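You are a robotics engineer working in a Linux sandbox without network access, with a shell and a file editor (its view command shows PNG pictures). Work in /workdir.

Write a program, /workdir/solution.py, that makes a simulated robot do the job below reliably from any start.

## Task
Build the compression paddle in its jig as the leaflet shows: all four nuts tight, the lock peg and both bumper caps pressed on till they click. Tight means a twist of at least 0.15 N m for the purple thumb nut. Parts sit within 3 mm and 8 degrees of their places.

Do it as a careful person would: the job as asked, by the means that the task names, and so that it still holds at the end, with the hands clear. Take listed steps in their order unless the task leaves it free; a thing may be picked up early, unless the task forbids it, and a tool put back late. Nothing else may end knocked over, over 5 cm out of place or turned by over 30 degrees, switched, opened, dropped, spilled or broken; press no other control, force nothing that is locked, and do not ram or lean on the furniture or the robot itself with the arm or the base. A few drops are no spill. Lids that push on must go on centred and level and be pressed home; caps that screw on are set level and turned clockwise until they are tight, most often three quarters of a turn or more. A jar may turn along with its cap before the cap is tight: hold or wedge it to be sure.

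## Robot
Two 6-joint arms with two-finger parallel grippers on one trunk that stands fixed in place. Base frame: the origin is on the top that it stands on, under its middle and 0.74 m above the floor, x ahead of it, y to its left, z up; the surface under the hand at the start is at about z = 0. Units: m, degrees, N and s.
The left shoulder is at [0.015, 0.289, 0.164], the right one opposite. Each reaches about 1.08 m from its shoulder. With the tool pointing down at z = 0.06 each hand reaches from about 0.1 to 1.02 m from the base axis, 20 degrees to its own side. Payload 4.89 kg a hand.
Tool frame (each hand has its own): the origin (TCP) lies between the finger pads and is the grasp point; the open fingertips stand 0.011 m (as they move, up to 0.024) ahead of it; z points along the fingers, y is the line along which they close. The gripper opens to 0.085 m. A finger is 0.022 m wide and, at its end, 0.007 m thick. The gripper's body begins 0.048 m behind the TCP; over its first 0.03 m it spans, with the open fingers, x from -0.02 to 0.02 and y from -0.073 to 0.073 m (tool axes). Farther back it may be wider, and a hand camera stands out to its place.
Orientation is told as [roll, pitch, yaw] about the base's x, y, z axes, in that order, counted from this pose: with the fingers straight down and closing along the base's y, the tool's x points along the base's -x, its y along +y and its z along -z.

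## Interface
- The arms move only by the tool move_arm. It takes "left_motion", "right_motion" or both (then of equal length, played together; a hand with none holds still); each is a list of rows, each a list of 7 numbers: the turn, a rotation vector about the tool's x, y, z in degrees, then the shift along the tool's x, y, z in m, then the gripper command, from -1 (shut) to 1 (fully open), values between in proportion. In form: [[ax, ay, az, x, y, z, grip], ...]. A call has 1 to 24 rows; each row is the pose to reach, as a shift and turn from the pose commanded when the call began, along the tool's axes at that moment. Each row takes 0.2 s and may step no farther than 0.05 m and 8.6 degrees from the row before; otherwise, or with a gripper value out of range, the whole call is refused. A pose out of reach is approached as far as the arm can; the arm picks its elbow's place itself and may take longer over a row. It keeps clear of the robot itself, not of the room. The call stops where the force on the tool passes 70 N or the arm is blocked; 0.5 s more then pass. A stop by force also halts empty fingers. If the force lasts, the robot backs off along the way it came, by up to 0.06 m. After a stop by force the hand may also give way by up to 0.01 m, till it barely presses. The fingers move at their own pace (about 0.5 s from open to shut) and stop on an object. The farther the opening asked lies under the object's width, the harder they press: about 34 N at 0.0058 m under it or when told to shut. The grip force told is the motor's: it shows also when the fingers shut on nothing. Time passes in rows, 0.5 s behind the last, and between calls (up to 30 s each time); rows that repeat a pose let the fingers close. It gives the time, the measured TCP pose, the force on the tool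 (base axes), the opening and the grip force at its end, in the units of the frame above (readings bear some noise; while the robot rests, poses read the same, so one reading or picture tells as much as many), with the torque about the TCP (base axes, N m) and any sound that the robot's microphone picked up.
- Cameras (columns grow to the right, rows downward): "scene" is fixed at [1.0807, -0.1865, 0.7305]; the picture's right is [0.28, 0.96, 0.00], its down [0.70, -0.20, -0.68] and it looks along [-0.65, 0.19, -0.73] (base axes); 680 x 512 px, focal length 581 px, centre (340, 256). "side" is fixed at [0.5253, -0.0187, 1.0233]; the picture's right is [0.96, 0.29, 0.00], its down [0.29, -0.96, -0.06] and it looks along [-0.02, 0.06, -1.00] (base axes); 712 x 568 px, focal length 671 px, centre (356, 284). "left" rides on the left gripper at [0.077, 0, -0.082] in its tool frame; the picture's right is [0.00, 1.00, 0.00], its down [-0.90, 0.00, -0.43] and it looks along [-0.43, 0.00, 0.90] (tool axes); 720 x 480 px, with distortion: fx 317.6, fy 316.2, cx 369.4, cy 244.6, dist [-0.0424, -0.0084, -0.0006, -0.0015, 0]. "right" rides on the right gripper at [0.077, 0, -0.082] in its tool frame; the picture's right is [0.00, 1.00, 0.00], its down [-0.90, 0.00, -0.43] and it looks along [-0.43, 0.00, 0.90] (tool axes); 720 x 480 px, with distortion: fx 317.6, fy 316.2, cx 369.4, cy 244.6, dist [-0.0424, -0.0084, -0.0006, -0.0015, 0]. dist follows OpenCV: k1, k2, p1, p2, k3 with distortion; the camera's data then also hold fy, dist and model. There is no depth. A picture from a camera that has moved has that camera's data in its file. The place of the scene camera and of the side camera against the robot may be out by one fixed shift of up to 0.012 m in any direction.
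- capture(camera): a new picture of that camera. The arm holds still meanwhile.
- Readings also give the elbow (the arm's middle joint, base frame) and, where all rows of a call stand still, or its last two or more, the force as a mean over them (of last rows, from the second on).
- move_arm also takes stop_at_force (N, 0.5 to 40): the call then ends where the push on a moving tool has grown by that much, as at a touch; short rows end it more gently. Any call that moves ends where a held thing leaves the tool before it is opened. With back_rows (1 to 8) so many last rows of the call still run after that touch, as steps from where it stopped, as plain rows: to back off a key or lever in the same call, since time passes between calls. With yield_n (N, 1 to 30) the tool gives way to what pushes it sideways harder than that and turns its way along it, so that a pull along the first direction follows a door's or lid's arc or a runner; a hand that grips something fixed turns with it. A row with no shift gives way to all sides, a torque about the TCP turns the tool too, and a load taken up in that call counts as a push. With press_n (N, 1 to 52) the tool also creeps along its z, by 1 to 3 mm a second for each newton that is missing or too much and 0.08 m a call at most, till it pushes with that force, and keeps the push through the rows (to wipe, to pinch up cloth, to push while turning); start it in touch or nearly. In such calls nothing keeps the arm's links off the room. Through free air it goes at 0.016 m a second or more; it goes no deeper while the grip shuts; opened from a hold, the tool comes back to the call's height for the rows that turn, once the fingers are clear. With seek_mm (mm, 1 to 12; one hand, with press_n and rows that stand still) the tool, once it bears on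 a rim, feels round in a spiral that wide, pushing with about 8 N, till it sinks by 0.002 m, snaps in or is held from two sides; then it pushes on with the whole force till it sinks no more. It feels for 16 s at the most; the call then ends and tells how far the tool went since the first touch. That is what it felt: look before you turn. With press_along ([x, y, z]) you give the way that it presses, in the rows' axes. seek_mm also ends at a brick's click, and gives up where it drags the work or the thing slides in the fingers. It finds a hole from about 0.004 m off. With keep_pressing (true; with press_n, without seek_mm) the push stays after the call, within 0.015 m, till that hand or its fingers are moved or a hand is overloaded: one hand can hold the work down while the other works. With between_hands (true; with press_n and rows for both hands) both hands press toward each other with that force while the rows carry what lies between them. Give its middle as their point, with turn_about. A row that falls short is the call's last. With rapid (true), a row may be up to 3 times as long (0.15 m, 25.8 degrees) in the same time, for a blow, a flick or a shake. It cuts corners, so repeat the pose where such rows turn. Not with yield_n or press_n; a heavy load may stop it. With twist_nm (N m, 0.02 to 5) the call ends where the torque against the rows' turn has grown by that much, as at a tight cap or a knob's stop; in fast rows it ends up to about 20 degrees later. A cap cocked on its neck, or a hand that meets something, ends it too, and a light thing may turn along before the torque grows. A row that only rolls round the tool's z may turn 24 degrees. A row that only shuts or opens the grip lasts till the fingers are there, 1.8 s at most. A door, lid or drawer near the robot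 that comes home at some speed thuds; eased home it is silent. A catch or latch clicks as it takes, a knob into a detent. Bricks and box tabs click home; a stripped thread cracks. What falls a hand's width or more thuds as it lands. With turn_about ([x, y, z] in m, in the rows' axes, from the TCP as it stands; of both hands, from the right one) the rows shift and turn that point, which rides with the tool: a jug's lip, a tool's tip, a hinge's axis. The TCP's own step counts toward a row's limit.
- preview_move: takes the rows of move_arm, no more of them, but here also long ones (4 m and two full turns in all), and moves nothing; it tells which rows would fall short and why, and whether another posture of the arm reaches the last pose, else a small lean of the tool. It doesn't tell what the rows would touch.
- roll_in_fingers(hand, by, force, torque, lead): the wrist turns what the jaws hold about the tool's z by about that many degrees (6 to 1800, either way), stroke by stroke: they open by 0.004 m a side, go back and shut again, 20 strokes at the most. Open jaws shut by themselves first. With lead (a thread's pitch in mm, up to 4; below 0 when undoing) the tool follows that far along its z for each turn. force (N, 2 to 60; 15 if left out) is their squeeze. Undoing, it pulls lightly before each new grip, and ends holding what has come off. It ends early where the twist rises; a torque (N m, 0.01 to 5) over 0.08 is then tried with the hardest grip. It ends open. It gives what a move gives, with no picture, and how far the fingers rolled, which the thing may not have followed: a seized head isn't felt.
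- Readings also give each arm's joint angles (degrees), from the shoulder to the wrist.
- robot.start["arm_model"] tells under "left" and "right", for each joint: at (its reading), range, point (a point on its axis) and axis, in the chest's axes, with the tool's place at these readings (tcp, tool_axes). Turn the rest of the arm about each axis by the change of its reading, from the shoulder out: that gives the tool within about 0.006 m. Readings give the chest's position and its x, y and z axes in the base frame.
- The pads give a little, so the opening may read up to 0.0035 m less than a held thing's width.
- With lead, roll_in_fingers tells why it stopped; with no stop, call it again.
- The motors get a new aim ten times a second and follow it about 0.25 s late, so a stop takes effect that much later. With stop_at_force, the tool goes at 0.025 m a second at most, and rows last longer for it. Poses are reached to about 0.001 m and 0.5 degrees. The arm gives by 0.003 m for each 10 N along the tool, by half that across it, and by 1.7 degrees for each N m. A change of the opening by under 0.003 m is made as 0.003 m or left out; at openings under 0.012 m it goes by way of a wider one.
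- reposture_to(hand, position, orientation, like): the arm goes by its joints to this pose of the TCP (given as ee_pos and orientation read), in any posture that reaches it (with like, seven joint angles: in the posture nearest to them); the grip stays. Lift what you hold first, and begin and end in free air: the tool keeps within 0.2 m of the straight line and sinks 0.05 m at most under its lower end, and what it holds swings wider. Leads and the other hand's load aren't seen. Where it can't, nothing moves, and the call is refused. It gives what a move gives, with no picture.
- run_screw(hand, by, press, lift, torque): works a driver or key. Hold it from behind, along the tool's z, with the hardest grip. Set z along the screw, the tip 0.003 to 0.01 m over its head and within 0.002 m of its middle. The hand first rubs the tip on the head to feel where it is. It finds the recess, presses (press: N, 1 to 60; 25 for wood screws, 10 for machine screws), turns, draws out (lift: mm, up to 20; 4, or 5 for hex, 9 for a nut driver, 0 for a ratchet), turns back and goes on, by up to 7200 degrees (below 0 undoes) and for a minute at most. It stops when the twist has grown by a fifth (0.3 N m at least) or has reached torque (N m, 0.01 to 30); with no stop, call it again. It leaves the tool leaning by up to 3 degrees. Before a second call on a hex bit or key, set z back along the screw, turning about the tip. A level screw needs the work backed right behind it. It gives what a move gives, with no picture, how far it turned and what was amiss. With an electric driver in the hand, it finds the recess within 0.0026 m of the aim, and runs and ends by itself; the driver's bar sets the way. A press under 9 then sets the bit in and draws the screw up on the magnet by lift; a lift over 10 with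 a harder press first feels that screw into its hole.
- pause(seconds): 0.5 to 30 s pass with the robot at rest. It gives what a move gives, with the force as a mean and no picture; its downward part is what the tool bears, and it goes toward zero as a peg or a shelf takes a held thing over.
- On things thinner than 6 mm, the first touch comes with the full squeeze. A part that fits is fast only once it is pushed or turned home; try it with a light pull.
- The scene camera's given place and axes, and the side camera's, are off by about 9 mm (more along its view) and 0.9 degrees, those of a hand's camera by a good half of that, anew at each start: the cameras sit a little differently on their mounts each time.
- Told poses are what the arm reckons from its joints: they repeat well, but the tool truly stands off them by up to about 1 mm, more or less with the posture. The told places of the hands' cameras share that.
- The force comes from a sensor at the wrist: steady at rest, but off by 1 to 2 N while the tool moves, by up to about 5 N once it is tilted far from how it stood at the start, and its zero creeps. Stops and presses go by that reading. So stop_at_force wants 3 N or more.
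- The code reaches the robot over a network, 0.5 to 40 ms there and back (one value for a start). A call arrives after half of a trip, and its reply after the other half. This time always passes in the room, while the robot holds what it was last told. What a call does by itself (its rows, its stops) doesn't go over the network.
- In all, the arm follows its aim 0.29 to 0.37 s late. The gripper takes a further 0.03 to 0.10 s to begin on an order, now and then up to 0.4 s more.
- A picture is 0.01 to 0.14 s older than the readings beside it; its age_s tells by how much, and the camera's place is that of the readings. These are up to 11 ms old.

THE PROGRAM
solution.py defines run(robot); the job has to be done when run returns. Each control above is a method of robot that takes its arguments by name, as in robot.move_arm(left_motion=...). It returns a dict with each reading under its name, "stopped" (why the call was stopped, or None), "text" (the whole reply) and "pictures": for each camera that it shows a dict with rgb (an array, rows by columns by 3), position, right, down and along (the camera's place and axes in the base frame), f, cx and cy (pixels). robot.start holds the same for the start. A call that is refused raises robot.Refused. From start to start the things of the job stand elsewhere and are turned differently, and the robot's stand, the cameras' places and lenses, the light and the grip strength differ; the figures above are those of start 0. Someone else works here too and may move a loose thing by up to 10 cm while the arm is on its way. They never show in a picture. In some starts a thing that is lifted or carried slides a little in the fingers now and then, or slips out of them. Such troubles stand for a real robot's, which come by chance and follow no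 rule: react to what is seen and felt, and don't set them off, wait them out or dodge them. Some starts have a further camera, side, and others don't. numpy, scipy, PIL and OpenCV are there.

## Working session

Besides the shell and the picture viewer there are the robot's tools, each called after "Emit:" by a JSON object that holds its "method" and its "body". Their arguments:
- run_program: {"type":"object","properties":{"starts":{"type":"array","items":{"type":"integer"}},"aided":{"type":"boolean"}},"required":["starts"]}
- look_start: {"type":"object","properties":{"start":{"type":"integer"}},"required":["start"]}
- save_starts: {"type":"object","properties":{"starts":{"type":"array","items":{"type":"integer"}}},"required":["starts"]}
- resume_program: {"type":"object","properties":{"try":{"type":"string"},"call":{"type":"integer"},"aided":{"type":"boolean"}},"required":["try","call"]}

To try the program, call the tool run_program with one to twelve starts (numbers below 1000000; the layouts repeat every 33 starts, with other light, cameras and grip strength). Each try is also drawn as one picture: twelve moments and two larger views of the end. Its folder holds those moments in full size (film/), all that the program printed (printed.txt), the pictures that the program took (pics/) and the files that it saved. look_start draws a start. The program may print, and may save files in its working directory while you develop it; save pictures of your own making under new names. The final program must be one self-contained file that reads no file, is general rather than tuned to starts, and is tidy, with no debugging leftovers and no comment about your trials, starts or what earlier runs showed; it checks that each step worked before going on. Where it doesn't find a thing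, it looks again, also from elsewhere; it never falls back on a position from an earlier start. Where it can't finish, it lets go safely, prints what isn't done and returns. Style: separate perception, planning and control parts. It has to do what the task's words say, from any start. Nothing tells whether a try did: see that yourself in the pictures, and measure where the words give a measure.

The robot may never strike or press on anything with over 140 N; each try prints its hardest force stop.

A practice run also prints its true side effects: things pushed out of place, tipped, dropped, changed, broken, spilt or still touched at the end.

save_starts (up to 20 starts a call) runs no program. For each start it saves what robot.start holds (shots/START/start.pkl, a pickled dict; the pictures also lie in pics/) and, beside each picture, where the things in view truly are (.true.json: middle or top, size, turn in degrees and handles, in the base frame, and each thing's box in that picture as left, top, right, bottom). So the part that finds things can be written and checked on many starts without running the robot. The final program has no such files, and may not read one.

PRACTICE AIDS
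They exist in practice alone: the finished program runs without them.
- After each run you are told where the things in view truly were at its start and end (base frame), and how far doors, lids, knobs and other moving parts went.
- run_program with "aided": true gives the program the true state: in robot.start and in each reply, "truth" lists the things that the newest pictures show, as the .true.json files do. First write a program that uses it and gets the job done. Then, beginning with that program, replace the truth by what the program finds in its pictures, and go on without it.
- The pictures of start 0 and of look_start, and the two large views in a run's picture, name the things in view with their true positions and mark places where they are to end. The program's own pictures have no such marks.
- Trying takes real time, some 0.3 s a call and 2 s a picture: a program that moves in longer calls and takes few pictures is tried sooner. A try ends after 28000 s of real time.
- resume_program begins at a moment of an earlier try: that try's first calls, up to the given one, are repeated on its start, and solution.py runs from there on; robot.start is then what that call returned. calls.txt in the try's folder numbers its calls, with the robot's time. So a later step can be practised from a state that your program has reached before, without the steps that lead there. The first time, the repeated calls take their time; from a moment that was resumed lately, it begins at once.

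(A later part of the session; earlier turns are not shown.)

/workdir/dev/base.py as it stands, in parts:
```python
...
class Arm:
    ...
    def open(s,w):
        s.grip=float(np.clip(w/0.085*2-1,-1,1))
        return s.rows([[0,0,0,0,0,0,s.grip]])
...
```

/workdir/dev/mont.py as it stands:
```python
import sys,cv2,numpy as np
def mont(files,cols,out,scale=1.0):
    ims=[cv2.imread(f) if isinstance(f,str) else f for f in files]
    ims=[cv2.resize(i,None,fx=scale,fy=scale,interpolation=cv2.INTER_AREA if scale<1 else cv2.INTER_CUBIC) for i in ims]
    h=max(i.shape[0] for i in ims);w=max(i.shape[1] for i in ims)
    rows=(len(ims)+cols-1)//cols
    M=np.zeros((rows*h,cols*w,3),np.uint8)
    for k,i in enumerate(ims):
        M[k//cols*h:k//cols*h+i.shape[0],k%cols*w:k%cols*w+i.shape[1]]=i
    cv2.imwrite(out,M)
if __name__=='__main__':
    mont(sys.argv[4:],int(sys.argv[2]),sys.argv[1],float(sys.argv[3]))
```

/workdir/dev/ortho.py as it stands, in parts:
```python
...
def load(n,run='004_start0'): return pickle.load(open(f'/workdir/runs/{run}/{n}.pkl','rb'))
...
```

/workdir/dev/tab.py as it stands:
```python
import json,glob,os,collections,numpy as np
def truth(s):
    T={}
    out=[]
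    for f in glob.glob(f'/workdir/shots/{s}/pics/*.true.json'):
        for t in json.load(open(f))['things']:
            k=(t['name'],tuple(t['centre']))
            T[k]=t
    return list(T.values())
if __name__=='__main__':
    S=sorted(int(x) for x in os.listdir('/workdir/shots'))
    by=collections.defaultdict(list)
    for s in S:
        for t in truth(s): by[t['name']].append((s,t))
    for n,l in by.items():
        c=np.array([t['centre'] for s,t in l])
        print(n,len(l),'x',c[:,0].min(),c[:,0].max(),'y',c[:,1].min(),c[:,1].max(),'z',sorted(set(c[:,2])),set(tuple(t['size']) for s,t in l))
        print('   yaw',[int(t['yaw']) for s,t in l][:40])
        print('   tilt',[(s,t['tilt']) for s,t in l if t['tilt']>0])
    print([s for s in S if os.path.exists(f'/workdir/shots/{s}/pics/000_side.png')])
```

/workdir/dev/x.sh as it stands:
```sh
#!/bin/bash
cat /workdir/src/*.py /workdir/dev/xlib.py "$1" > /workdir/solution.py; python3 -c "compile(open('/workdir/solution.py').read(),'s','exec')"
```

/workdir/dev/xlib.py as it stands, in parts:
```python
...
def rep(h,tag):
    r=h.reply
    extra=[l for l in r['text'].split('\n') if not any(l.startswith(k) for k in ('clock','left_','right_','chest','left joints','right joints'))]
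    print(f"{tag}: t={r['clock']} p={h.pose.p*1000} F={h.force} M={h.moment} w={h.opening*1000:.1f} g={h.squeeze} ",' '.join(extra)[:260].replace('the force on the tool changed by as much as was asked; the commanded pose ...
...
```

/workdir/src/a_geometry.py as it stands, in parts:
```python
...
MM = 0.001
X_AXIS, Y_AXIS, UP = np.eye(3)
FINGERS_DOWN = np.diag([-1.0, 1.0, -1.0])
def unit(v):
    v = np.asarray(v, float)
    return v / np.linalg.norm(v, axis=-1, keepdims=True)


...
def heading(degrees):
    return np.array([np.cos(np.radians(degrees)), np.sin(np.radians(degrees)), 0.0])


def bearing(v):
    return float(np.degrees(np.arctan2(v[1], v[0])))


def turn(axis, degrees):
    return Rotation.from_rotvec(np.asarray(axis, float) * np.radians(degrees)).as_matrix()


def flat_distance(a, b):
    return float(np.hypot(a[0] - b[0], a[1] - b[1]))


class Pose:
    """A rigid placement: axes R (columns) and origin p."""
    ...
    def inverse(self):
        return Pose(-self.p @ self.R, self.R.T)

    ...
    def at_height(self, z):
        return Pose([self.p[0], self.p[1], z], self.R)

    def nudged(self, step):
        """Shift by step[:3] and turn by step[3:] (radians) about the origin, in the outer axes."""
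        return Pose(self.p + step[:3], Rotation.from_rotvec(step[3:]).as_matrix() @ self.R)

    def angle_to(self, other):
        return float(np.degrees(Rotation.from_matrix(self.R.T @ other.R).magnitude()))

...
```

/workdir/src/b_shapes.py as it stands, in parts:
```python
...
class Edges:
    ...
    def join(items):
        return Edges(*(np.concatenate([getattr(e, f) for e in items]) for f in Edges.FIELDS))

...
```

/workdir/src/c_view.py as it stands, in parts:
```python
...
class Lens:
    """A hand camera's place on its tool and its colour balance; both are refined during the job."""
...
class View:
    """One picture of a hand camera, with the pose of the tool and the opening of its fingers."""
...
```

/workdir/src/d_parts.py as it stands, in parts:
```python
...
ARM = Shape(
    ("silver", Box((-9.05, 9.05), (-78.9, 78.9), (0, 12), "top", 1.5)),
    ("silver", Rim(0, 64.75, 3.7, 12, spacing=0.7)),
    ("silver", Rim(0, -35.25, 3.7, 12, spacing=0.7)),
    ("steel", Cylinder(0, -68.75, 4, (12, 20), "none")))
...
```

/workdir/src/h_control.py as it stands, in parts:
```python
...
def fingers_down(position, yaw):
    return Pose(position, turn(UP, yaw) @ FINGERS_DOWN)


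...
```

View /workdir/dev/m.png

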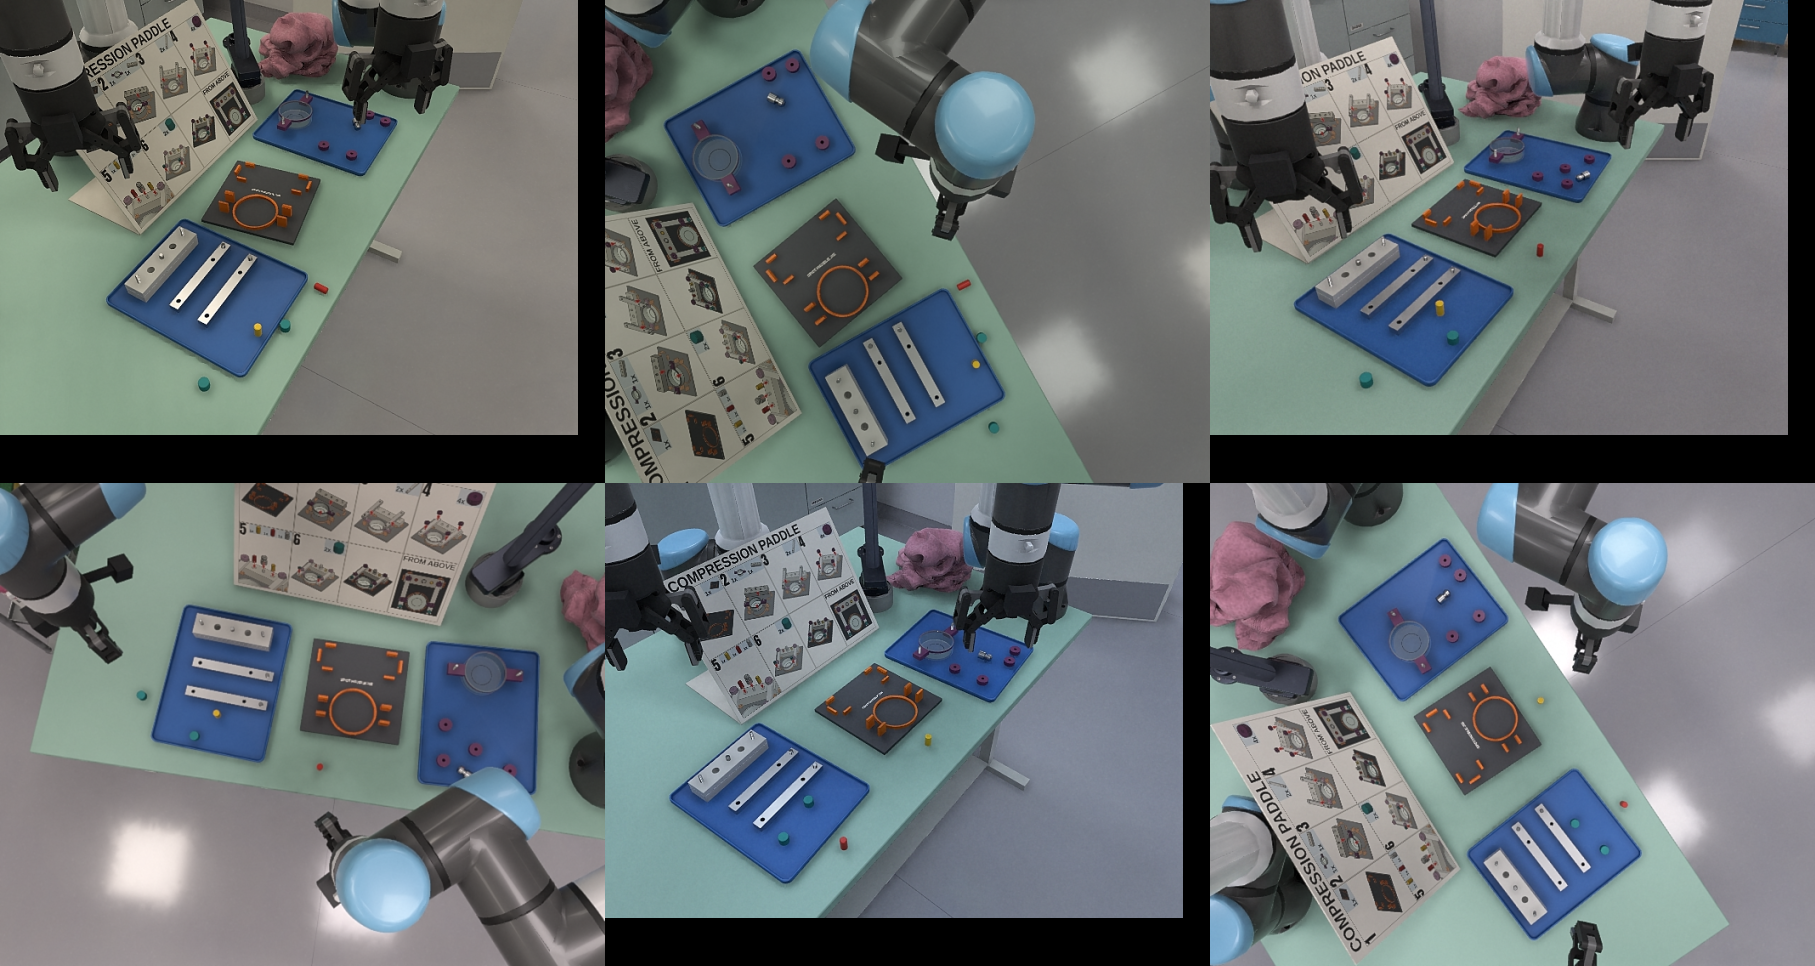

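```bash
cd /workdir && cat > src/g_arm.py <<'E'
# ---------------------------------------------------------------------------
# Planning: an arm's reach, and the room that it needs
# ---------------------------------------------------------------------------
FULL_OPENING = 0.085
ROLL_LIMIT = 168.0


class Linkage:
    """One arm in its elbow-up posture, with the tool hanging beyond the wrist."""

    def __init__(self, start, side):
        model = start["arm_model"][side]
        point = np.array(model["point"]) + start["chest position"]
        tcp, across = np.array(model["tcp"]) + start["chest position"], np.array(model["axis"][1])
        self.sign = 1 if side == "left" else -1
        self.base, self.ranges = point[0], np.array(model["range"])
        self.shoulder_offset, self.elbow_offset, self.wrist_offset = (
            abs((point[i] - point[0]) @ across) for i in (1, 3, 5))
        self.upper, self.fore = (np.linalg.norm(np.cross(point[b] - point[a], across)) for a, b in ((1, 3), (3, 4)))
        self.wrist = abs((point[6] - point[5]) @ np.array(model["axis"][5]))
        self.tool = abs((tcp - point[5]) @ np.array(model["tool_axes"])[:, 2])

    def posture(self, position, pointing):
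        return Posture(self, np.asarray(position, float), np.asarray(pointing, float))

    def roll(self, pose):
        """How far the last joint stands from the middle of its range."""
        rest = self.posture(pose.p, pose.R[:, 2]).rest_axes
        return bearing(rest.T @ pose.R[:, 0])

    def pose(self, position, pointing, roll):
        return Pose(position, self.posture(position, pointing).rest_axes @ turn(UP, roll))


class Posture:
    """Where an arm's joints are while its tool is at a position and points a given way."""

    def __init__(self, arm, position, pointing):
        self.arm, self.pointing = arm, pointing
        self.hub = position - arm.tool * pointing
        radius = flat_distance(self.hub, arm.base)
        self.swing = bearing(self.hub - arm.base) + arm.sign * np.degrees(np.arcsin(min(1, arm.wrist_offset / radius)))
        ahead, left = heading(self.swing), heading(self.swing + 90)
        self.inward = -arm.sign * left
        self.outward = unit(np.cross(pointing, left))
        self.rest_axes = np.c_[-self.outward, np.cross(self.outward, pointing), pointing]
        self.wrist = self.hub - arm.wrist * self.outward
        out, up = (self.wrist - arm.base) @ ahead, self.wrist[2] - arm.base[2]
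        span = np.hypot(out, up)
        self.bend, lift = (float(np.degrees(np.arccos(np.clip(cosine, -1, 1)))) for cosine in (
            (span ** 2 - arm.upper ** 2 - arm.fore ** 2) / (2 * arm.upper * arm.fore),
            (span ** 2 + arm.upper ** 2 - arm.fore ** 2) / (2 * arm.upper * span)))
        self.lean = 90 - np.degrees(np.arctan2(up, out)) - lift
        self.elbow = arm.base + arm.upper * (turn(left, self.lean) @ UP)
        self.reachable = radius > arm.wrist_offset + 0.05 and out > 0.02 and 18 < self.bend < 160

    def joints(self, roll):
        """The seven joint readings of this posture."""
        arm = self.arm
        drop = np.degrees(np.arctan2(self.outward[2], self.outward @ heading(self.swing)))
        sideways = np.degrees(np.arccos(self.pointing @ self.inward))
        return [-arm.sign * self.swing, self.lean, 0.0, self.bend, self.lean + self.bend + drop, sideways,
                -arm.sign * roll]

    def links(self):
        """Capsules (end, end, radius) round the links, from the shoulder to the flange."""
        arm, inward = self.arm, self.inward
        shoulder, forearm = arm.shoulder_offset * inward, arm.elbow_offset * inward
        wrist_end = self.wrist - arm.wrist_offset * inward
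        return [(arm.base, arm.base + 1.1 * shoulder, 0.062),
                (arm.base + shoulder, self.elbow + shoulder, 0.050),
                (self.elbow + forearm, self.elbow + 1.1 * shoulder, 0.060),
                (self.elbow + forearm, wrist_end + forearm, 0.042),
                (wrist_end - 0.012 * inward, self.wrist, 0.044),
                (self.wrist - 0.015 * self.outward, self.hub, 0.044),
                (self.hub - 0.015 * self.pointing, self.hub + (arm.tool - 0.115) * self.pointing, 0.044)]


def segment_distance(points, a, b):
    along = np.clip((points - a) @ (b - a) / ((b - a) @ (b - a)), 0, 1)
    return np.linalg.norm(points - a - np.outer(along, b - a), axis=1)
E
cat > dev/reach.py <<'E'
from lib import *
from tab import truth
d=pickle.load(open('/workdir/shots/0/start.pkl','rb'))
A={s:Linkage(d,s) for s in('left','right')}
print(vars(A['left']))
def leaf(c,yaw):
    n=heading(yaw-90); a=heading(yaw); c=np.r_[c[:2],0]
    return np.array([c+a*u+n*(0.0965-0.135*v)+UP*0.265*v for u in np.linspace(-.21,.21,43) for v in np.linspace(0,1,30)])
def clr(arm,p,L,z=-UP):
    P=arm.posture(p,z); return [ (segment_distance(L,a,b).min()-r)*1000 for a,b,r in P.links()],P
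if __name__=='__main__':
  for s in('left','right'):
    T=Pose(d[s+'_ee_pos'],FINGERS_DOWN); print(np.array(A[s].posture(T.p,-UP).joints(A[s].roll(T))),d[s+'_joint angles'])
  T=Pose([.2194,.2171,.0321],turn(heading(79.5),30)@fingers_down((0,0,0),-190.5).R); print(np.array(A['left'].posture(T.p+UP*.03,T.R[:,2]).joints(A['left'].roll(T))),'[17.1 -5.6 0 138.4 102.9 86.9 -174.4]')
  z=unit([-.75,.43,-.5]); print(np.array(A['left'].posture([.2167,.1207,.1087],z).joints(0)),'[35.3 21 0 107.5 68.7 85.4]')
  L=leaf([.197,-.214],134)
  for p in [(.68,-.129,.043),(.741,-.227,.027),(.357,.007,.066),(.484,-.041,.07),(.585,-.158,.03),(.504,-.26,.035)]:
    print(p,np.array(clr(A['right'],p,L)[0]))
  for s in range(33):
    tr=truth(s); t=[t for t in tr if 'leaflet' in t['name']]
    if not t: continue
    L=leaf(t[0]['centre'],t[0]['yaw']); out=[]
    for t in tr:
        if 'tray' in t['name'] or 'leaflet' in t['name']: continue
        p=np.r_[t['centre'][:2],0.03]; r={}
        for k,a in A.items():
            c,P=clr(a,p,L); r[k]=min(c) if P.reachable else -999
        if max(r.values())<15: out.append((t['name'].split()[-1],t['centre'][:2],{k[0]:int(v) for k,v in r.items()}))
        if not A['left'].posture(p,-UP).reachable and p[1]>0: out.append(('Lno',t['name'].split()[-1],t['centre'][:2],int(r['right'])))
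    print(s,out)
E
cd dev && python3 reach.py
```

```text
{'sign': 1, 'base': array([0.06, 0.42, 0.16]), 'ranges': array([[-170.,  170.],
       [ -95.,  112.],
       [   0.,    0.],
       [   2.,  164.],
       [ -66.,  273.],
       [-170.,  170.],
       [-175.,  175.]]), 'shoulder_offset': np.float64(0.13796937), 'elbow_offset': np.float64(0.00700766999999996), 'wrist_offset': np.float64(0.13402836999999992), 'upper': np.float64(0.4250272848345386), 'fore': np.float64(0.3920332199054022), 'wrist': np.float64(0.10001998000000001), 'tool': np.float64(0.24200594)}
[18.94  9.98  0.   85.15 95.13 90.   18.94] [19.0, 10.0, 0.0, 85.1, 95.1, 90.0, 18.9]
[ -3.2   -0.66   0.   100.18  99.52  90.    -3.2 ] [-3.2, -0.7, 0.0, 100.2, 99.5, 90.0, -3.2]
[  16.96   -5.84    0.    138.44  102.76   86.78 -174.4 ] [17.1 -5.6 0 138.4 102.9 86.9 -174.4]
[ 35.26  21.05   0.   107.5   68.71  85.3    0.  ] [35.3 21 0 107.5 68.7 85.4]
(0.68, -0.129, 0.043) [ 97.     9.82 183.62 159.11 254.24 273.04 309.84]
(0.741, -0.227, 0.027) [ 79.71  -7.2  166.17 152.62 272.09 271.13 321.04]
(0.357, 0.007, 0.066) [156.05 109.99 258.44 124.51 151.68 146.96 191.53]
(0.484, -0.041, 0.07) [128.05  71.07 236.99 146.19 181.41 204.1  245.07]
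(0.585, -0.158, 0.03) [ 95.91  32.3  219.42 118.09 156.98 188.7  219.9 ]
(0.504, -0.26, 0.035) [ 76.77  43.11 253.27  39.49  50.03  86.34 110.74]
0 [('Lno', 'nut', [0.184, 0.264], 103), ('Lno', 'nut', [0.22, 0.29], 83), ('cap', [0.741, -0.227], {'l': -999, 'r': -6})]
1 [('cap', [0.709, -0.28], {'l': -999, 'r': -40})]
2 [('Lno', 'nut', [0.215, 0.24], 63)]
3 [('cap', [0.702, -0.297], {'l': -999, 'r': -37}), ('Lno', 'peg', [0.201, 0.245], 70)]
4 []
5 [('Lno', 'nut', [0.21, 0.243], 63), ('Lno', 'peg', [0.156, 0.232], 81)]
6 [('cap', [0.691, -0.241], {'l': -999, 'r': -35}), ('Lno', 'peg', [0.184, 0.269], 62)]
7 [('Lno', 'nut', [0.246, 0.279], 80), ('cap', [0.709, -0.315], {'l': -999, 'r': 1})]
9 []
10 [('cap', [0.746, -0.252], {'l': -999, 'r': -35})]
11 [('Lno', 'nut', [0.196, 0.277], 91), ('cap', [0.748, -0.225], {'l': -999, 'r': -12})]
12 [('Lno', 'nut', [0.139, 0.212], 101), ('cap', [0.673, -0.315], {'l': -999, 'r': -21})]
13 [('Lno', 'nut', [0.226, 0.255], 56), ('cap', [0.742, -0.266], {'l': -999, 'r': -48})]
14 [('cap', [0.707, -0.296], {'l': -999, 'r': -37}), ('Lno', 'peg', [0.203, 0.27], 63)]
15 [('Lno', 'nut', [0.197, 0.252], 71), ('cap', [0.698, -0.262], {'l': -999, 'r': -34})]
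16 [('Lno', 'nut', [0.24, 0.357], 44), ('Lno', 'nut', [0.175, 0.274], 100)]
17 [('cap', [0.655, -0.367], {'l': -999, 'r': -26}), ('Lno', 'peg', [0.187, 0.257], 84)]
18 [('cap', [0.774, -0.225], {'l': -999, 'r': -32}), ('Lno', 'peg', [0.201, 0.237], 111)]
19 [('cap', [0.757, -0.245], {'l': -999, 'r': -46})]
20 [('Lno', 'peg', [0.151, 0.216], 88)]
21 [('cap', [0.722, -0.293], {'l': -999, 'r': -44})]
22 [('Lno', 'nut', [0.215, 0.244], 90), ('cap', [0.669, -0.352], {'l': -999, 'r': -8})]
23 [('Lno', 'nut', [0.203, 0.26], 59), ('cap', [0.742, -0.215], {'l': -999, 'r': -45})]
24 [('cap', [0.657, -0.315], {'l': -999, 'r': -24})]
27 [('Lno', 'nut', [0.117, 0.198], 108), ('cap', [0.714, -0.297], {'l': -999, 'r': -44})]
28 [('cap', [0.712, -0.29], {'l': -999, 'r': -34})]
29 [('cap', [0.747, -0.268], {'l': -999, 'r': -48})]
30 []
31 [('cap', [0.727, -0.276], {'l': -999, 'r': -39})]
32 []
```

```bash
cd /workdir && sed -i 's/(arm.base + shoulder, self.elbow + shoulder, 0.050)/(arm.base + shoulder, self.elbow + shoulder, 0.058)/' src/g_arm.py
cat > dev/reach2.py <<'E'
from reach import *
for s in range(33):
    tr=truth(s); t=[t for t in tr if 'leaflet' in t['name']]
    if not t: t=[t for t in truth({8:8,25:25,26:26}[s]) if 'leaflet' in t['name']]
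    if not t: continue
    L=leaf(t[0]['centre'],t[0]['yaw']); out=[]
    d=pickle.load(open(f'/workdir/shots/{s}/start.pkl','rb'))
    out.append('start %d'%min(clr(A['right'],d['right_ee_pos'],L)[0]))
    for t in tr:
        if 'tray' in t['name'] or 'leaflet' in t['name'] or t['centre'][1]>0.05: continue
        p=np.r_[t['centre'][:2],0.03]; a=A['right']
        c=min(clr(a,p,L)[0])
        if c<20:
            r=[]
            for tilt in (15,30,45):
                best=max((min(clr(a,p+0.024*(-UP-z),L,z)[0]),h) for h in range(-180,180,15) for z in [heading(h)*np.sin(np.radians(tilt))-UP*np.cos(np.radians(tilt))])
                r.append('%d@%d'%best)
            out.append('%s %d %s'%(t['name'].split()[-1],c,' '.join(r)))
    print(s,' | '.join(out))
E
cd dev && python3 reach2.py | tail -31
```

```text
       [-175.,  175.]]), 'shoulder_offset': np.float64(0.13796937), 'elbow_offset': np.float64(0.00700766999999996), 'wrist_offset': np.float64(0.13402836999999992), 'upper': np.float64(0.4250272848345386), 'fore': np.float64(0.3920332199054022), 'wrist': np.float64(0.10001998000000001), 'tool': np.float64(0.24200594)}
0 start 44 | pin 7 19@0 21@-15 10@-30 | pin 0 9@0 9@-15 -1@-30 | cap -14 -5@0 -5@-15 -16@-30 | cap -2 8@0 8@-15 -1@-30
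1 start 51 | block -11 0@-60 6@-60 4@-75 | arm -11 -1@-45 3@-60 1@-60 | pin -21 -12@-30 -10@-30 -15@-45 | arm -16 -7@-45 -3@-45 -7@-60 | cap -48 -42@-15 -41@-30 -47@-60 | cap -29 -20@-30 -18@-30 -24@-45
2 start 43 | block -9 2@-60 8@-60 7@-75 | arm -8 1@-45 6@-60 3@-60 | pin -24 -16@-30 -13@-45 -19@-45 | arm -13 -4@-45 0@-45 -5@-60 | cap -42 -34@-15 -33@-30 -39@-45 | cap 14 26@-15 30@-15 24@-30
3 start 40 | block -8 2@-60 9@-60 8@-75 | arm -6 3@-45 8@-60 6@-60 | pin -12 -3@-30 0@-45 -4@-45 | arm -10 -1@-45 2@-45 -1@-60 | pin -25 -17@-30 -15@-45 -20@-60 | cap -45 -39@-30 -38@-45 -44@-60 | cap -31 -23@-15 -21@-30 -27@-45
4 start 61 | block -12 -1@-60 4@-60 3@-75 | arm -10 0@-45 4@-60 2@-60 | pin -15 -5@-15 -2@-30 -9@-30 | arm -14 -5@-45 -1@-45 -5@-60 | cap -32 -25@-45 -24@-60 -29@-60 | cap 0 11@-15 15@-30 9@-30
5 start 64 | block -11 0@-60 6@-60 6@-75 | arm -9 0@-60 6@-60 4@-60 | arm -13 -4@-45 0@-45 -3@-60 | pin -27 -18@-30 -16@-45 -21@-60 | cap -44 -36@-15 -35@-30 -41@-45 | cap 0 11@-15 15@-30 9@-30
6 start 59 | block -10 0@-60 6@-60 5@-75 | arm -9 0@-45 5@-60 3@-60 | pin -13 -3@-15 0@-15 -6@-30 | arm -13 -3@-45 0@-45 -4@-60 | pin -35 -27@-15 -25@-30 -32@-45 | cap -43 -36@-30 -35@-45 -41@-45 | cap -27 -19@-30 -17@-45 -23@-45
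7 start 66 | cap -6 0@-15 -1@-30 -11@60
9 start 65 | block -18 -9@-60 -4@-60 -5@-75 | arm -17 -9@-60 -5@-60 -8@-60 | pin 8 19@-15 23@-15 17@-30 | arm -22 -14@-45 -11@-45 -15@-60 | pin 18 30@-15 34@-15 29@-30 | cap -46 -38@-30 -37@-30 -44@-45 | cap -17 -8@-30 -6@-30 -11@-45
10 start 53 | block 1 13@-60 19@-60 17@-75 | arm 3 13@-45 18@-60 15@-60 | arm 0 9@-45 12@-45 7@-60 | pin -22 -13@-15 -11@-30 -18@-45 | cap -43 -34@-15 -33@-30 -41@-45 | cap 16 28@0 32@-15 25@-30
11 start 41 | block 9 40@-90 47@-75 44@-75 | cap -20 -11@0 -11@-15 -21@-30
12 start 49 | block 2 12@-75 18@-60 16@-75 | arm 2 12@-45 16@-60 12@-60 | arm -2 6@-45 9@-45 3@-60 | cap -29 -23@-30 -23@-45 -30@-60 | cap -1 7@-30 9@-45 4@-45
13 start 39 | block -13 -2@-60 4@-60 3@-75 | arm -11 -1@-60 4@-60 2@-60 | pin 7 19@-15 23@-15 17@-30 | arm -15 -5@-45 -1@-45 -5@-60 | pin -23 -14@-30 -11@-45 -16@-45 | cap -56 -49@0 -48@-30 -53@-105 | cap -1 9@-15 13@-30 8@-30
14 start 55 | block -5 6@-75 13@-60 13@-75 | arm -2 8@-60 14@-60 12@-60 | arm -5 4@-45 8@-45 5@-60 | pin -12 -2@-30 0@-45 -5@-45 | cap -45 -38@-30 -37@-45 -44@-60 | cap 7 19@-15 22@-15 17@-30
15 start 61 | block -6 4@-60 11@-60 10@-75 | arm -4 5@-45 11@-60 8@-60 | arm -8 0@-45 4@-45 0@-60 | cap -42 -35@-30 -34@-45 -41@-60 | cap -21 -12@-30 -9@-30 -15@-45
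16 start 63 | cap 6 13@-30 14@-45 5@-60
17 start 52 | block 3 16@-60 24@-60 23@-75 | arm 6 18@-45 23@-60 21@-60 | arm 2 12@-45 17@-45 13@-60 | pin -12 -3@-45 0@-45 -6@-60 | cap -34 -28@-45 -27@-60 -32@-75 | cap -13 -4@-30 -1@-30 -7@-45
18 start 60 | pin -8 2@-15 5@-30 -3@-30 | arm 13 24@-30 27@-45 21@-45 | cap -40 -28@0 -27@-15 -35@-30 | cap 0 11@-30 13@-30 6@-45
19 start 58 | block -13 -1@-60 4@-60 4@-75 | arm -11 0@-45 4@-60 2@-60 | arm -15 -5@-45 -1@-45 -5@-60 | pin -12 -1@-15 1@-30 -4@-30 | cap -54 -51@-15 -49@-30 -52@120 | cap -32 -23@-15 -20@-30 -27@-45
20 start 63 | block -10 0@-60 7@-60 6@-75 | arm -9 0@-60 6@-60 3@-60 | pin -22 -12@-15 -10@-30 -16@-30 | arm -13 -4@-45 0@-45 -4@-60 | pin -30 -22@-30 -20@-45 -26@-45 | cap -31 -25@-45 -23@-60 -27@-60 | cap 14 25@-15 30@-15 24@-30
21 start 47 | block -13 -2@-60 4@-75 4@-75 | arm -11 0@-60 4@-60 2@-60 | pin 13 25@-15 29@-30 25@-30 | arm -14 -5@-45 -1@-45 -4@-60 | pin -29 -20@-30 -18@-45 -24@-45 | cap -52 -45@0 -44@-30 -50@-45 | cap -40 -31@-15 -29@-30 -36@-45
22 start 46 | block -11 28@-90 36@-75 34@-75 | arm 16 25@-45 28@-45 23@-60 | pin -8 0@-15 1@-30 -6@-45 | cap -16 -11@-30 -11@-45 -19@-60 | cap -5 3@-15 5@-30 -3@-45
23 start 39 | block -16 -6@-75 0@-75 0@-75 | arm -12 -3@-60 1@-60 0@-60 | pin -31 -22@-15 -20@-30 -27@-45 | arm -15 -5@-45 -2@-45 -5@-60 | pin 0 11@-15 15@-15 9@-30 | cap -53 -45@-15 -44@-30 -51@-45 | cap -9 0@-15 3@-30 -2@-30
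24 start 57 | block -6 3@-75 8@-75 7@-75 | arm -4 4@-45 8@-60 5@-60 | pin 8 18@-15 21@-30 16@-30 | arm -8 0@-45 2@-45 -2@-60 | cap -32 -27@-45 -27@-45 -33@-60 | cap -22 -15@-30 -14@-45 -20@-45
27 start 41 | block -11 0@-60 8@-60 7@-75 | arm -8 2@-60 7@-60 6@-60 | pin 2 13@-30 17@-30 13@-45 | arm -12 -2@-45 1@-45 -1@-60 | cap -52 -45@-45 -43@-45 -50@-45 | cap 5 17@-15 21@-15 16@-30
28 start 53 | block -3 8@-60 14@-60 13@-75 | arm -1 9@-45 14@-60 11@-60 | pin 15 26@-15 30@-15 25@-30 | arm -5 4@-45 7@-45 3@-60 | pin -13 -3@-15 0@-30 -7@-45 | cap -42 -36@-30 -35@-45 -42@-60
29 start 64 | block -13 -1@-60 5@-75 5@-75 | arm -10 0@-60 5@-60 3@-60 | pin -17 -6@-15 -3@-30 -10@-30 | arm -14 -4@-45 0@-45 -3@-60 | cap -56 -49@-15 -47@-30 -53@-105 | cap -5 5@-15 8@-15 3@-30
30 start 58 | pin -8 2@0 3@-15 -7@-30 | pin 14 26@0 28@-15 17@-30 | nut 15 85@-120 109@-120 115@-75 | cap -1 6@-15 6@-30 -3@-45 | cap 8 17@-15 17@-30 8@-45
31 start 44 | block -10 0@-60 5@-75 5@-75 | arm -7 2@-60 7@-60 5@-60 | pin -21 -13@-30 -11@-30 -16@-45 | arm -9 0@-45 3@-45 0@-60 | pin 4 15@0 19@-15 13@-30 | cap -47 -41@-15 -41@-30 -48@-60 | cap -25 -16@-15 -14@-30 -21@-45
32 start 59 | cap -8 1@-15 0@-15 -9@-30 | cap 2 11@-15 11@-30 1@-45
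```

```bash
cd /workdir
python3 - <<'E'
s=open('/workdir/src/g_arm.py').read()
s=s.replace('''        return Pose(position, self.posture(position, pointing).rest_axes @ turn(UP, roll))
''','''        return Pose(position, self.posture(position, pointing).rest_axes @ turn(UP, roll))

    def line(self, start, goal, pace, turn_pace):
        """Poses along a straight line, with the tool turned the way that keeps the last joint in its range."""
        rolls = self.roll(start), self.roll(goal)

        def between(share):
            return self.pose(start.p + share * (goal.p - start.p),
                             unit(start.R[:, 2] + share * (goal.R[:, 2] - start.R[:, 2])),
                             rolls[0] + share * (rolls[1] - rolls[0]))

        fine = [between(share) for share in np.linspace(0, 1, 13)]
        sharpest = 12 * max(a.angle_to(b) for a, b in zip(fine, fine[1:]))
        count = max(1, int(np.ceil(max(np.linalg.norm(goal.p - start.p) / pace, sharpest / turn_pace))))
        return [between(i / count) for i in range(1, count + 1)]

    def parked(self):
        """High over its own shoulder, leaning away from the bench."""
        ahead = heading(-self.sign * 14)
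        inward = -self.sign * np.cross(UP, ahead)
        return self.pose(self.base * (1, 1, 0) + 0.22 * ahead + self.wrist_offset * inward + 0.56 * UP, -UP, 0)
''')
open('/workdir/src/g_arm.py','w').write(s)
E
cat > src/h_control.py <<'E'
# ---------------------------------------------------------------------------
# Control: one hand
# ---------------------------------------------------------------------------
ROW_SHIFT, ROW_TURN, ROWS_PER_CALL = 0.04, 7.5, 23


def fingers_down(position, yaw):
    return Pose(position, turn(UP, yaw) @ FINGERS_DOWN)


class Hand:
    """Moves one arm. `pose` is where the tool is, `aim` where it was last told to be."""

    def __init__(self, robot, side):
        self.robot, self.side = robot, side
        self.arm, self.lens = Linkage(robot.start, side), Lens()
        self.read(robot.start)
        self.aim = self.pose
        self.grip = self.opening if self.squeeze < 5 else 0.0

    def read(self, reply):
        def told(name):
            return np.array(reply[f"{self.side}_{name}"], float)
        axes = Rotation.from_euler("xyz", told("orientation"), degrees=True).as_matrix() @ FINGERS_DOWN
        self.pose = Pose(told("ee_pos"), axes)
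        self.force, self.moment, self.joints = told("force"), told("moment"), told("joint angles")
        self.opening, self.squeeze = float(told("grip_width")), float(told("grip_force"))
        self.reply = reply
        return reply

    def play(self, poses, **options):
        """One call through the given poses."""
        command = float(np.clip(2 * self.grip / FULL_OPENING - 1, -1, 1))
        steps = [self.aim.inverse() @ pose for pose in poses]
        rows = [[*Rotation.from_matrix(s.R).as_rotvec(degrees=True).tolist(), *s.p.tolist(), command] for s in steps]
        reply = self.read(self.robot.move_arm(**{self.side + "_motion": rows}, **options))
        lag = np.r_[self.pose.p - poses[-1].p, Rotation.from_matrix(self.pose.R @ poses[-1].R.T).as_rotvec()]
        if reply["stopped"] or "press_n" in options:
            self.aim = self.pose
        elif np.linalg.norm(steps[-1].p) > 0.02 and np.linalg.norm(lag[:3]) < 2 * MM:
            self.aim = poses[-1].nudged(0.4 * lag)
        else:
            self.aim = poses[-1]
        return reply

    def follow(self, *goals, pace=ROW_SHIFT, **options):
        """Go in straight lines through the goals; tells whether the last one was reached without a stop."""
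        poses = [self.aim]
        for goal in goals:
            poses += self.arm.line(poses[-1], goal, pace, ROW_TURN)
        poses = poses[1:] + poses[-1:]
        for first in range(0, len(poses), ROWS_PER_CALL):
            if self.play(poses[first:first + ROWS_PER_CALL], **options)["stopped"]:
                return False
        return True

    def set_grip(self, opening):
        self.grip = opening
        return self.play([self.aim])

    def look(self):
        self.shot = self.robot.capture(camera=self.side)
        return View(self.shot["pictures"][self.side], self.pose, self.opening, self.lens)
E
cat > dev/e8.py <<'E'
import time
def save(h,name):
    v=h.look(); pic=dict(h.shot['pictures'][h.side]); pickle.dump((pic,h.pose.p,h.pose.R,h.opening,h.shot.get('truth')),open(name+'.pkl','wb')); return v
def run(robot):
    t0=time.time()
    L=Hand(robot,'left'); R=Hand(robot,'right')
    if R.joints[5]<0:
        R.follow(R.pose.at_height(0.45)); rep(R,'up')
        P=R.arm.pose(R.pose.p+[0.1,0,0],-UP,0)
        R.read(robot.reposture_to(hand='right',position=P.p.tolist(),orientation=[0,0,P.yaw+180],like=[float(x) for x in R.arm.posture(P.p,-UP).joints(0)])); R.aim=R.pose; rep(R,'repost'); print(R.joints)
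    R.follow(R.pose.at_height(max(0.4,R.pose.p[2])),R.arm.parked()); rep(R,'park'); print(R.joints)
    L.follow(L.pose.at_height(0.36))
    for k,(x,y,yaw) in enumerate([(.56,.12,0),(.56,-.14,-45),(.44,-.02,-135),(.33,.15,-135),(.27,.2,-45),(.36,.02,45)]):
        ok=L.follow(fingers_down((x,y,.36),yaw)); save(L,f'survey{k}')
        if not ok: rep(L,'survey')
    robot.capture(camera='scene')
    T={}
    for t in robot.start['truth']+L.shot['truth']: T.setdefault(t['name'],[]).append(t)
    J=np.array(T['black paddle jig'][0]['centre']); J[2]=0
    for k,(roll,z,dx,dy) in enumerate([(-150,.14,0,0),(-50,.07,-.03,0),(50,.14,-.02,.02),(150,.07,-.03,0),(100,.10,-.04,-.04),(0,.07,0,0),(-100,.10,-.04,.04)]):
        P=L.arm.pose(J+UP*z,-UP,roll); P=P@Pose((dx,dy,0)); ok=L.follow(P); save(L,f'calib{k}')
        if not ok: rep(L,'calib')
    L.follow(L.aim.at_height(0.15))
    for k,(name,z) in enumerate([('steel lock peg',.14),('clear spot cup',.14),('grey carrier block',.14),('red coding pin',.14)]):
        if name not in T: continue
        p=np.r_[T[name][0]['centre'][:2],z]
        if flat_distance(p,L.arm.base)>0.85: p[:2]=L.arm.base[:2]+unit((p-L.arm.base)[:2])*0.85
        if flat_distance(p,L.arm.base)<0.26: p[:2]=L.arm.base[:2]+unit((p-L.arm.base)[:2])*0.26
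        if np.hypot(*p[:2])<0.17: p[:2]=unit(p[:2])*0.17
        ok=L.follow(fingers_down((.36,.05,.15),-110),fingers_down(p,-135)) if k==2 else L.follow(fingers_down(p,-135)); save(L,f'near{k}')
        if not ok: rep(L,name)
    print('real',time.time()-t0,'sim',L.reply['clock'])
E
dev/x.sh dev/e8.py
```

```text
(no output)
```

Emit:
{"method": "run_program", "body": {"starts": [1,5,13,18], "aided": true}}

```text
start 1: the program ran to its end; ended at 59 s after 39 calls; force stops 0; side effects: none; picture: runs/011_start1/film.png
truly, at the start (base frame, m): black paddle jig middle [0.333, -0.073, 0.018], turned -148.0 degrees; grey carrier block middle [0.469, -0.288, 0.027], turned 131.0 degrees; clear spot cup middle [0.11, 0.061, 0.027], turned 134.0 degrees; silver side arm middle [0.514, -0.23, 0.014], turned -139.0 degrees; red coding pin middle [0.596, -0.144, 0.016], turned 50.0 degrees; silver side arm middle [0.558, -0.192, 0.014], turned -139.0 degrees; yellow coding pin middle [0.425, 0.057, 0.012], turned 37.0 degrees; purple thumb nut middle [0.232, 0.089, 0.011], turned 134.0 degrees; purple thumb nut middle [0.17, 0.158, 0.011], turned 158.0 degrees; purple thumb nut middle [0.281, 0.136, 0.011], turned 134.0 degrees; purple thumb nut middle [0.247, 0.209, 0.011], turned -104.0 degrees; teal bumper cap middle [0.709, -0.28, 0.007], turned -131.0 degrees; teal bumper cap middle [0.631, -0.128, 0.011], turned -162.0 degrees; steel lock peg middle [0.06, 0.135, 0.013], turned -26.0 degrees; paddle leaflet middle [0.163, -0.247, 0.133], turned 135.0 degrees; paddle arm tray middle [0.543, -0.224, 0.006], turned 131.0 degrees
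truly, at the end (base frame, m): black paddle jig middle [0.333, -0.073, 0.018], turned -148.0 degrees; grey carrier block middle [0.469, -0.288, 0.027], turned 131.0 degrees; clear spot cup middle [0.11, 0.061, 0.027], turned 134.0 degrees; silver side arm middle [0.514, -0.23, 0.014], turned -139.0 degrees; red coding pin middle [0.596, -0.144, 0.016], turned 50.0 degrees; silver side arm middle [0.558, -0.192, 0.014], turned -139.0 degrees; yellow coding pin middle [0.425, 0.057, 0.012], turned 37.0 degrees; purple thumb nut middle [0.232, 0.089, 0.011], turned 134.0 degrees; purple thumb nut middle [0.17, 0.158, 0.011], turned 158.0 degrees; purple thumb nut middle [0.281, 0.136, 0.011], turned 134.0 degrees; purple thumb nut middle [0.247, 0.209, 0.011], turned -104.0 degrees; teal bumper cap middle [0.709, -0.28, 0.007], turned -131.0 degrees; teal bumper cap middle [0.631, -0.128, 0.011], turned -162.0 degrees; steel lock peg middle [0.06, 0.135, 0.013], turned -26.0 degrees; paddle arm tray middle [0.543, -0.224, 0.006], turned 131.0 degrees; paddle leaflet middle [0.163, -0.247, 0.133], turned 135.0 degrees
park: t=2.9 p=[ 241.2 -236.6  559.9] F=[-0.4  1.1 -0.3] M=[-0.12 -0.02 -0.01] w=85.3 g=0.0  
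[ 14.1 -25.    0.   74.9  50.   90.    0.1]
real 59.492923736572266 sim 59.3

start 5: the program ran to its end; ended at 66 s after 41 calls; force stops 0; side effects: none; picture: runs/011_start5/film.png
truly, at the start (base frame, m): black paddle jig middle [0.354, -0.056, 0.018], turned 135.0 degrees; grey carrier block middle [0.455, -0.3, 0.027], turned 132.0 degrees; clear spot cup middle [0.116, 0.053, 0.027], turned 137.0 degrees; silver side arm middle [0.498, -0.241, 0.014], turned -138.0 degrees; red coding pin middle [0.397, 0.091, 0.012], turned -91.0 degrees; silver side arm middle [0.541, -0.202, 0.014], turned -138.0 degrees; yellow coding pin middle [0.611, -0.188, 0.016], turned 37.0 degrees; purple thumb nut middle [0.237, 0.086, 0.011], turned 137.0 degrees; purple thumb nut middle [0.133, 0.13, 0.011], turned -41.0 degrees; purple thumb nut middle [0.284, 0.136, 0.011], turned 137.0 degrees; purple thumb nut middle [0.21, 0.243, 0.011], turned -13.0 degrees; teal bumper cap middle [0.697, -0.171, 0.007], turned -114.0 degrees; teal bumper cap middle [0.511, -0.012, 0.007], turned 59.0 degrees; steel lock peg middle [0.156, 0.232, 0.013], turned 60.0 degrees; paddle leaflet middle [0.175, -0.261, 0.133], turned 134.0 degrees; paddle arm tray middle [0.527, -0.235, 0.006], turned 132.0 degrees
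truly, at the end (base frame, m): black paddle jig middle [0.354, -0.056, 0.018], turned 135.0 degrees; grey carrier block middle [0.455, -0.3, 0.027], turned 132.0 degrees; clear spot cup middle [0.116, 0.053, 0.027], turned 137.0 degrees; silver side arm middle [0.498, -0.241, 0.014], turned -138.0 degrees; red coding pin middle [0.397, 0.091, 0.012], turned -91.0 degrees; silver side arm middle [0.541, -0.202, 0.014], turned -138.0 degrees; yellow coding pin middle [0.611, -0.188, 0.016], turned 37.0 degrees; purple thumb nut middle [0.237, 0.086, 0.011], turned 137.0 degrees; purple thumb nut middle [0.133, 0.13, 0.011], turned -41.0 degrees; purple thumb nut middle [0.284, 0.136, 0.011], turned 137.0 degrees; purple thumb nut middle [0.21, 0.243, 0.011], turned -13.0 degrees; teal bumper cap middle [0.697, -0.171, 0.007], turned -114.0 degrees; teal bumper cap middle [0.511, -0.012, 0.007], turned 59.0 degrees; steel lock peg middle [0.156, 0.232, 0.013], turned 60.0 degrees; paddle cup tray middle [0.172, 0.113, 0.006], turned 137.0 degrees; paddle arm tray middle [0.527, -0.235, 0.006], turned 132.0 degrees
up: t=1.5 p=[ 343.2 -182.2  449.6] F=[-0.3  0.1  0.3] M=[-0.01 -0.02 -0.03] w=85.2 g=0.0  
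repost: t=6.5 p=[ 443.3 -181.8  449.6] F=[ 0.4 -0.1  0.1] M=[ 0.03  0.07 -0.01] w=85.2 g=0.1  
[14.5 -6.4  0.  80.8 74.5 89.9  0.1]
park: t=8.7 p=[ 240.7 -237.8  560.3] F=[ 0.  -0.2  0.4] M=[ 0.05  0.02 -0.01] w=85.2 g=0.2  
[ 13.8 -25.    0.   74.7  49.6  90.   -0.2]
real 64.80519437789917 sim 66.2

start 13: the program ran to its end; ended at 61 s after 39 calls; force stops 0; side effects: none; picture: runs/011_start13/film.png
truly, at the start (base frame, m): black paddle jig middle [0.354, -0.057, 0.018], turned 135.0 degrees; grey carrier block middle [0.468, -0.296, 0.027], turned 135.0 degrees; clear spot cup middle [0.127, 0.066, 0.027], turned 130.0 degrees; silver side arm middle [0.508, -0.234, 0.014], turned -135.0 degrees; red coding pin middle [0.48, 0.037, 0.012], turned -146.0 degrees; silver side arm middle [0.549, -0.193, 0.014], turned -135.0 degrees; yellow coding pin middle [0.594, -0.175, 0.016], turned -81.0 degrees; purple thumb nut middle [0.251, 0.084, 0.011], turned 130.0 degrees; purple thumb nut middle [0.226, 0.255, 0.011], turned 27.0 degrees; purple thumb nut middle [0.303, 0.128, 0.011], turned 130.0 degrees; purple thumb nut middle [0.147, 0.156, 0.011], turned -4.0 degrees; teal bumper cap middle [0.742, -0.266, 0.007], turned -148.0 degrees; teal bumper cap middle [0.518, -0.009, 0.007], turned 15.0 degrees; steel lock peg middle [0.063, 0.126, 0.013], turned -70.0 degrees; paddle arm tray middle [0.537, -0.226, 0.006], turned 135.0 degrees; paddle leaflet middle [0.159, -0.246, 0.133], turned 133.0 degrees
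truly, at the end (base frame, m): black paddle jig middle [0.354, -0.057, 0.018], turned 135.0 degrees; grey carrier block middle [0.468, -0.296, 0.027], turned 135.0 degrees; clear spot cup middle [0.127, 0.066, 0.027], turned 130.0 degrees; silver side arm middle [0.508, -0.234, 0.014], turned -135.0 degrees; red coding pin middle [0.48, 0.037, 0.012], turned -146.0 degrees; silver side arm middle [0.549, -0.193, 0.014], turned -135.0 degrees; yellow coding pin middle [0.594, -0.175, 0.016], turned -81.0 degrees; purple thumb nut middle [0.251, 0.084, 0.011], turned 130.0 degrees; purple thumb nut middle [0.226, 0.255, 0.011], turned 27.0 degrees; purple thumb nut middle [0.303, 0.128, 0.011], turned 130.0 degrees; purple thumb nut middle [0.147, 0.156, 0.011], turned -4.0 degrees; teal bumper cap middle [0.742, -0.266, 0.007], turned -148.0 degrees; teal bumper cap middle [0.518, -0.009, 0.007], turned 15.0 degrees; steel lock peg middle [0.063, 0.126, 0.013], turned -70.0 degrees; paddle arm tray middle [0.537, -0.226, 0.006], turned 135.0 degrees; paddle cup tray middle [0.189, 0.119, 0.006], turned 130.0 degrees
park: t=2.8 p=[ 240.8 -236.7  560.2] F=[ 0.2 -0.1 -0.4] M=[0.03 0.02 0.  ] w=85.3 g=0.2  
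[ 14.1 -24.9   0.   74.7  49.7  90.    0.4]
real 60.50682306289673 sim 61.3

start 18: the program ran to its end; ended at 59 s after 39 calls; force stops 0; side effects: none; picture: runs/011_start18/film.png
truly, at the start (base frame, m): black paddle jig middle [0.418, -0.002, 0.018], turned -53.0 degrees; grey carrier block middle [0.505, -0.254, 0.027], turned 137.0 degrees; clear spot cup middle [0.182, 0.141, 0.027], turned -59.0 degrees; silver side arm middle [0.544, -0.191, 0.014], turned -133.0 degrees; red coding pin middle [0.664, -0.094, 0.016], turned 89.0 degrees; silver side arm middle [0.584, -0.149, 0.014], turned -133.0 degrees; yellow coding pin middle [0.516, 0.096, 0.012], turned 39.0 degrees; purple thumb nut middle [0.307, 0.137, 0.011], turned 137.0 degrees; purple thumb nut middle [0.291, 0.288, 0.011], turned 85.0 degrees; purple thumb nut middle [0.353, 0.187, 0.011], turned 137.0 degrees; purple thumb nut middle [0.229, 0.235, 0.011], turned 77.0 degrees; teal bumper cap middle [0.774, -0.225, 0.007], turned -97.0 degrees; teal bumper cap middle [0.632, -0.134, 0.011], turned 42.0 degrees; steel lock peg middle [0.201, 0.237, 0.013], turned -47.0 degrees; paddle arm tray middle [0.573, -0.183, 0.006], turned 137.0 degrees; paddle leaflet middle [0.208, -0.261, 0.133], turned 123.0 degrees
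truly, at the end (base frame, m): black paddle jig middle [0.418, -0.002, 0.018], turned -53.0 degrees; grey carrier block middle [0.505, -0.254, 0.027], turned 137.0 degrees; clear spot cup middle [0.182, 0.141, 0.027], turned -59.0 degrees; silver side arm middle [0.544, -0.191, 0.014], turned -133.0 degrees; red coding pin middle [0.664, -0.094, 0.016], turned 89.0 degrees; silver side arm middle [0.584, -0.149, 0.014], turned -133.0 degrees; yellow coding pin middle [0.516, 0.096, 0.012], turned 39.0 degrees; purple thumb nut middle [0.307, 0.137, 0.011], turned 137.0 degrees; purple thumb nut middle [0.291, 0.288, 0.011], turned 85.0 degrees; purple thumb nut middle [0.353, 0.187, 0.011], turned 137.0 degrees; purple thumb nut middle [0.229, 0.235, 0.011], turned 77.0 degrees; teal bumper cap middle [0.774, -0.225, 0.007], turned -97.0 degrees; teal bumper cap middle [0.632, -0.134, 0.011], turned 42.0 degrees; steel lock peg middle [0.201, 0.237, 0.013], turned -47.0 degrees; paddle arm tray middle [0.573, -0.183, 0.006], turned 137.0 degrees
park: t=3.1 p=[ 240.7 -237.1  559.6] F=[0.  0.4 0. ] M=[-0.03 -0.01  0.  ] w=85.3 g=0.0  
[ 13.9 -25.2   0.   75.   50.   89.9  -0.4]
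real 57.68152141571045 sim 59.0
```

```bash
cd /workdir; ls runs; ls -la --time-style=full-iso runs/*/survey0.pkl runs/*/near3.pkl
```

```text
003_start0
004_start0
005_start0
006_start0
007_start0
008_start0
009_start0
010_start0
011_start1
011_start13
011_start18
011_start5
-rw-r--r-- 1 agent agent 1039709 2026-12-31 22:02:46.162570819 +0000 runs/011_start1/near3.pkl
-rw-r--r-- 1 agent agent 1039452 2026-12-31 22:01:52.419074538 +0000 runs/011_start1/survey0.pkl
-rw-r--r-- 1 agent agent 1039710 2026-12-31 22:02:47.780140306 +0000 runs/011_start13/near3.pkl
-rw-r--r-- 1 agent agent 1039452 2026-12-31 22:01:52.287544654 +0000 runs/011_start13/survey0.pkl
-rw-r--r-- 1 agent agent 1039581 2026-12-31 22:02:44.433075752 +0000 runs/011_start18/near3.pkl
-rw-r--r-- 1 agent agent 1039452 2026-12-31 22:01:51.504256814 +0000 runs/011_start18/survey0.pkl
-rw-r--r-- 1 agent agent 1039710 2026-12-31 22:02:52.438317138 +0000 runs/011_start5/near3.pkl
-rw-r--r-- 1 agent agent 1039452 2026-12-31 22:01:56.663120734 +0000 runs/011_start5/survey0.pkl
```

```bash
cd /workdir
cat >> dev/lib.py <<'E'
def load(folder,name,lens):
    d=pickle.load(open(f'/workdir/runs/{folder}/{name}.pkl','rb')); v=View(d[0],Pose(d[1],d[2]),d[3],lens); v.truth=d[4] if len(d)>4 else None; return v
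E
cd dev && python3 - <<'E'
from lib import *
ims=[load('011_start13',n,Lens()).raw[...,::-1] for n in [f'survey{k}' for k in range(6)]+['near0','near1','near2']]
mont(ims,3,'m.png',0.9)
E
```

```text
(no output)
```

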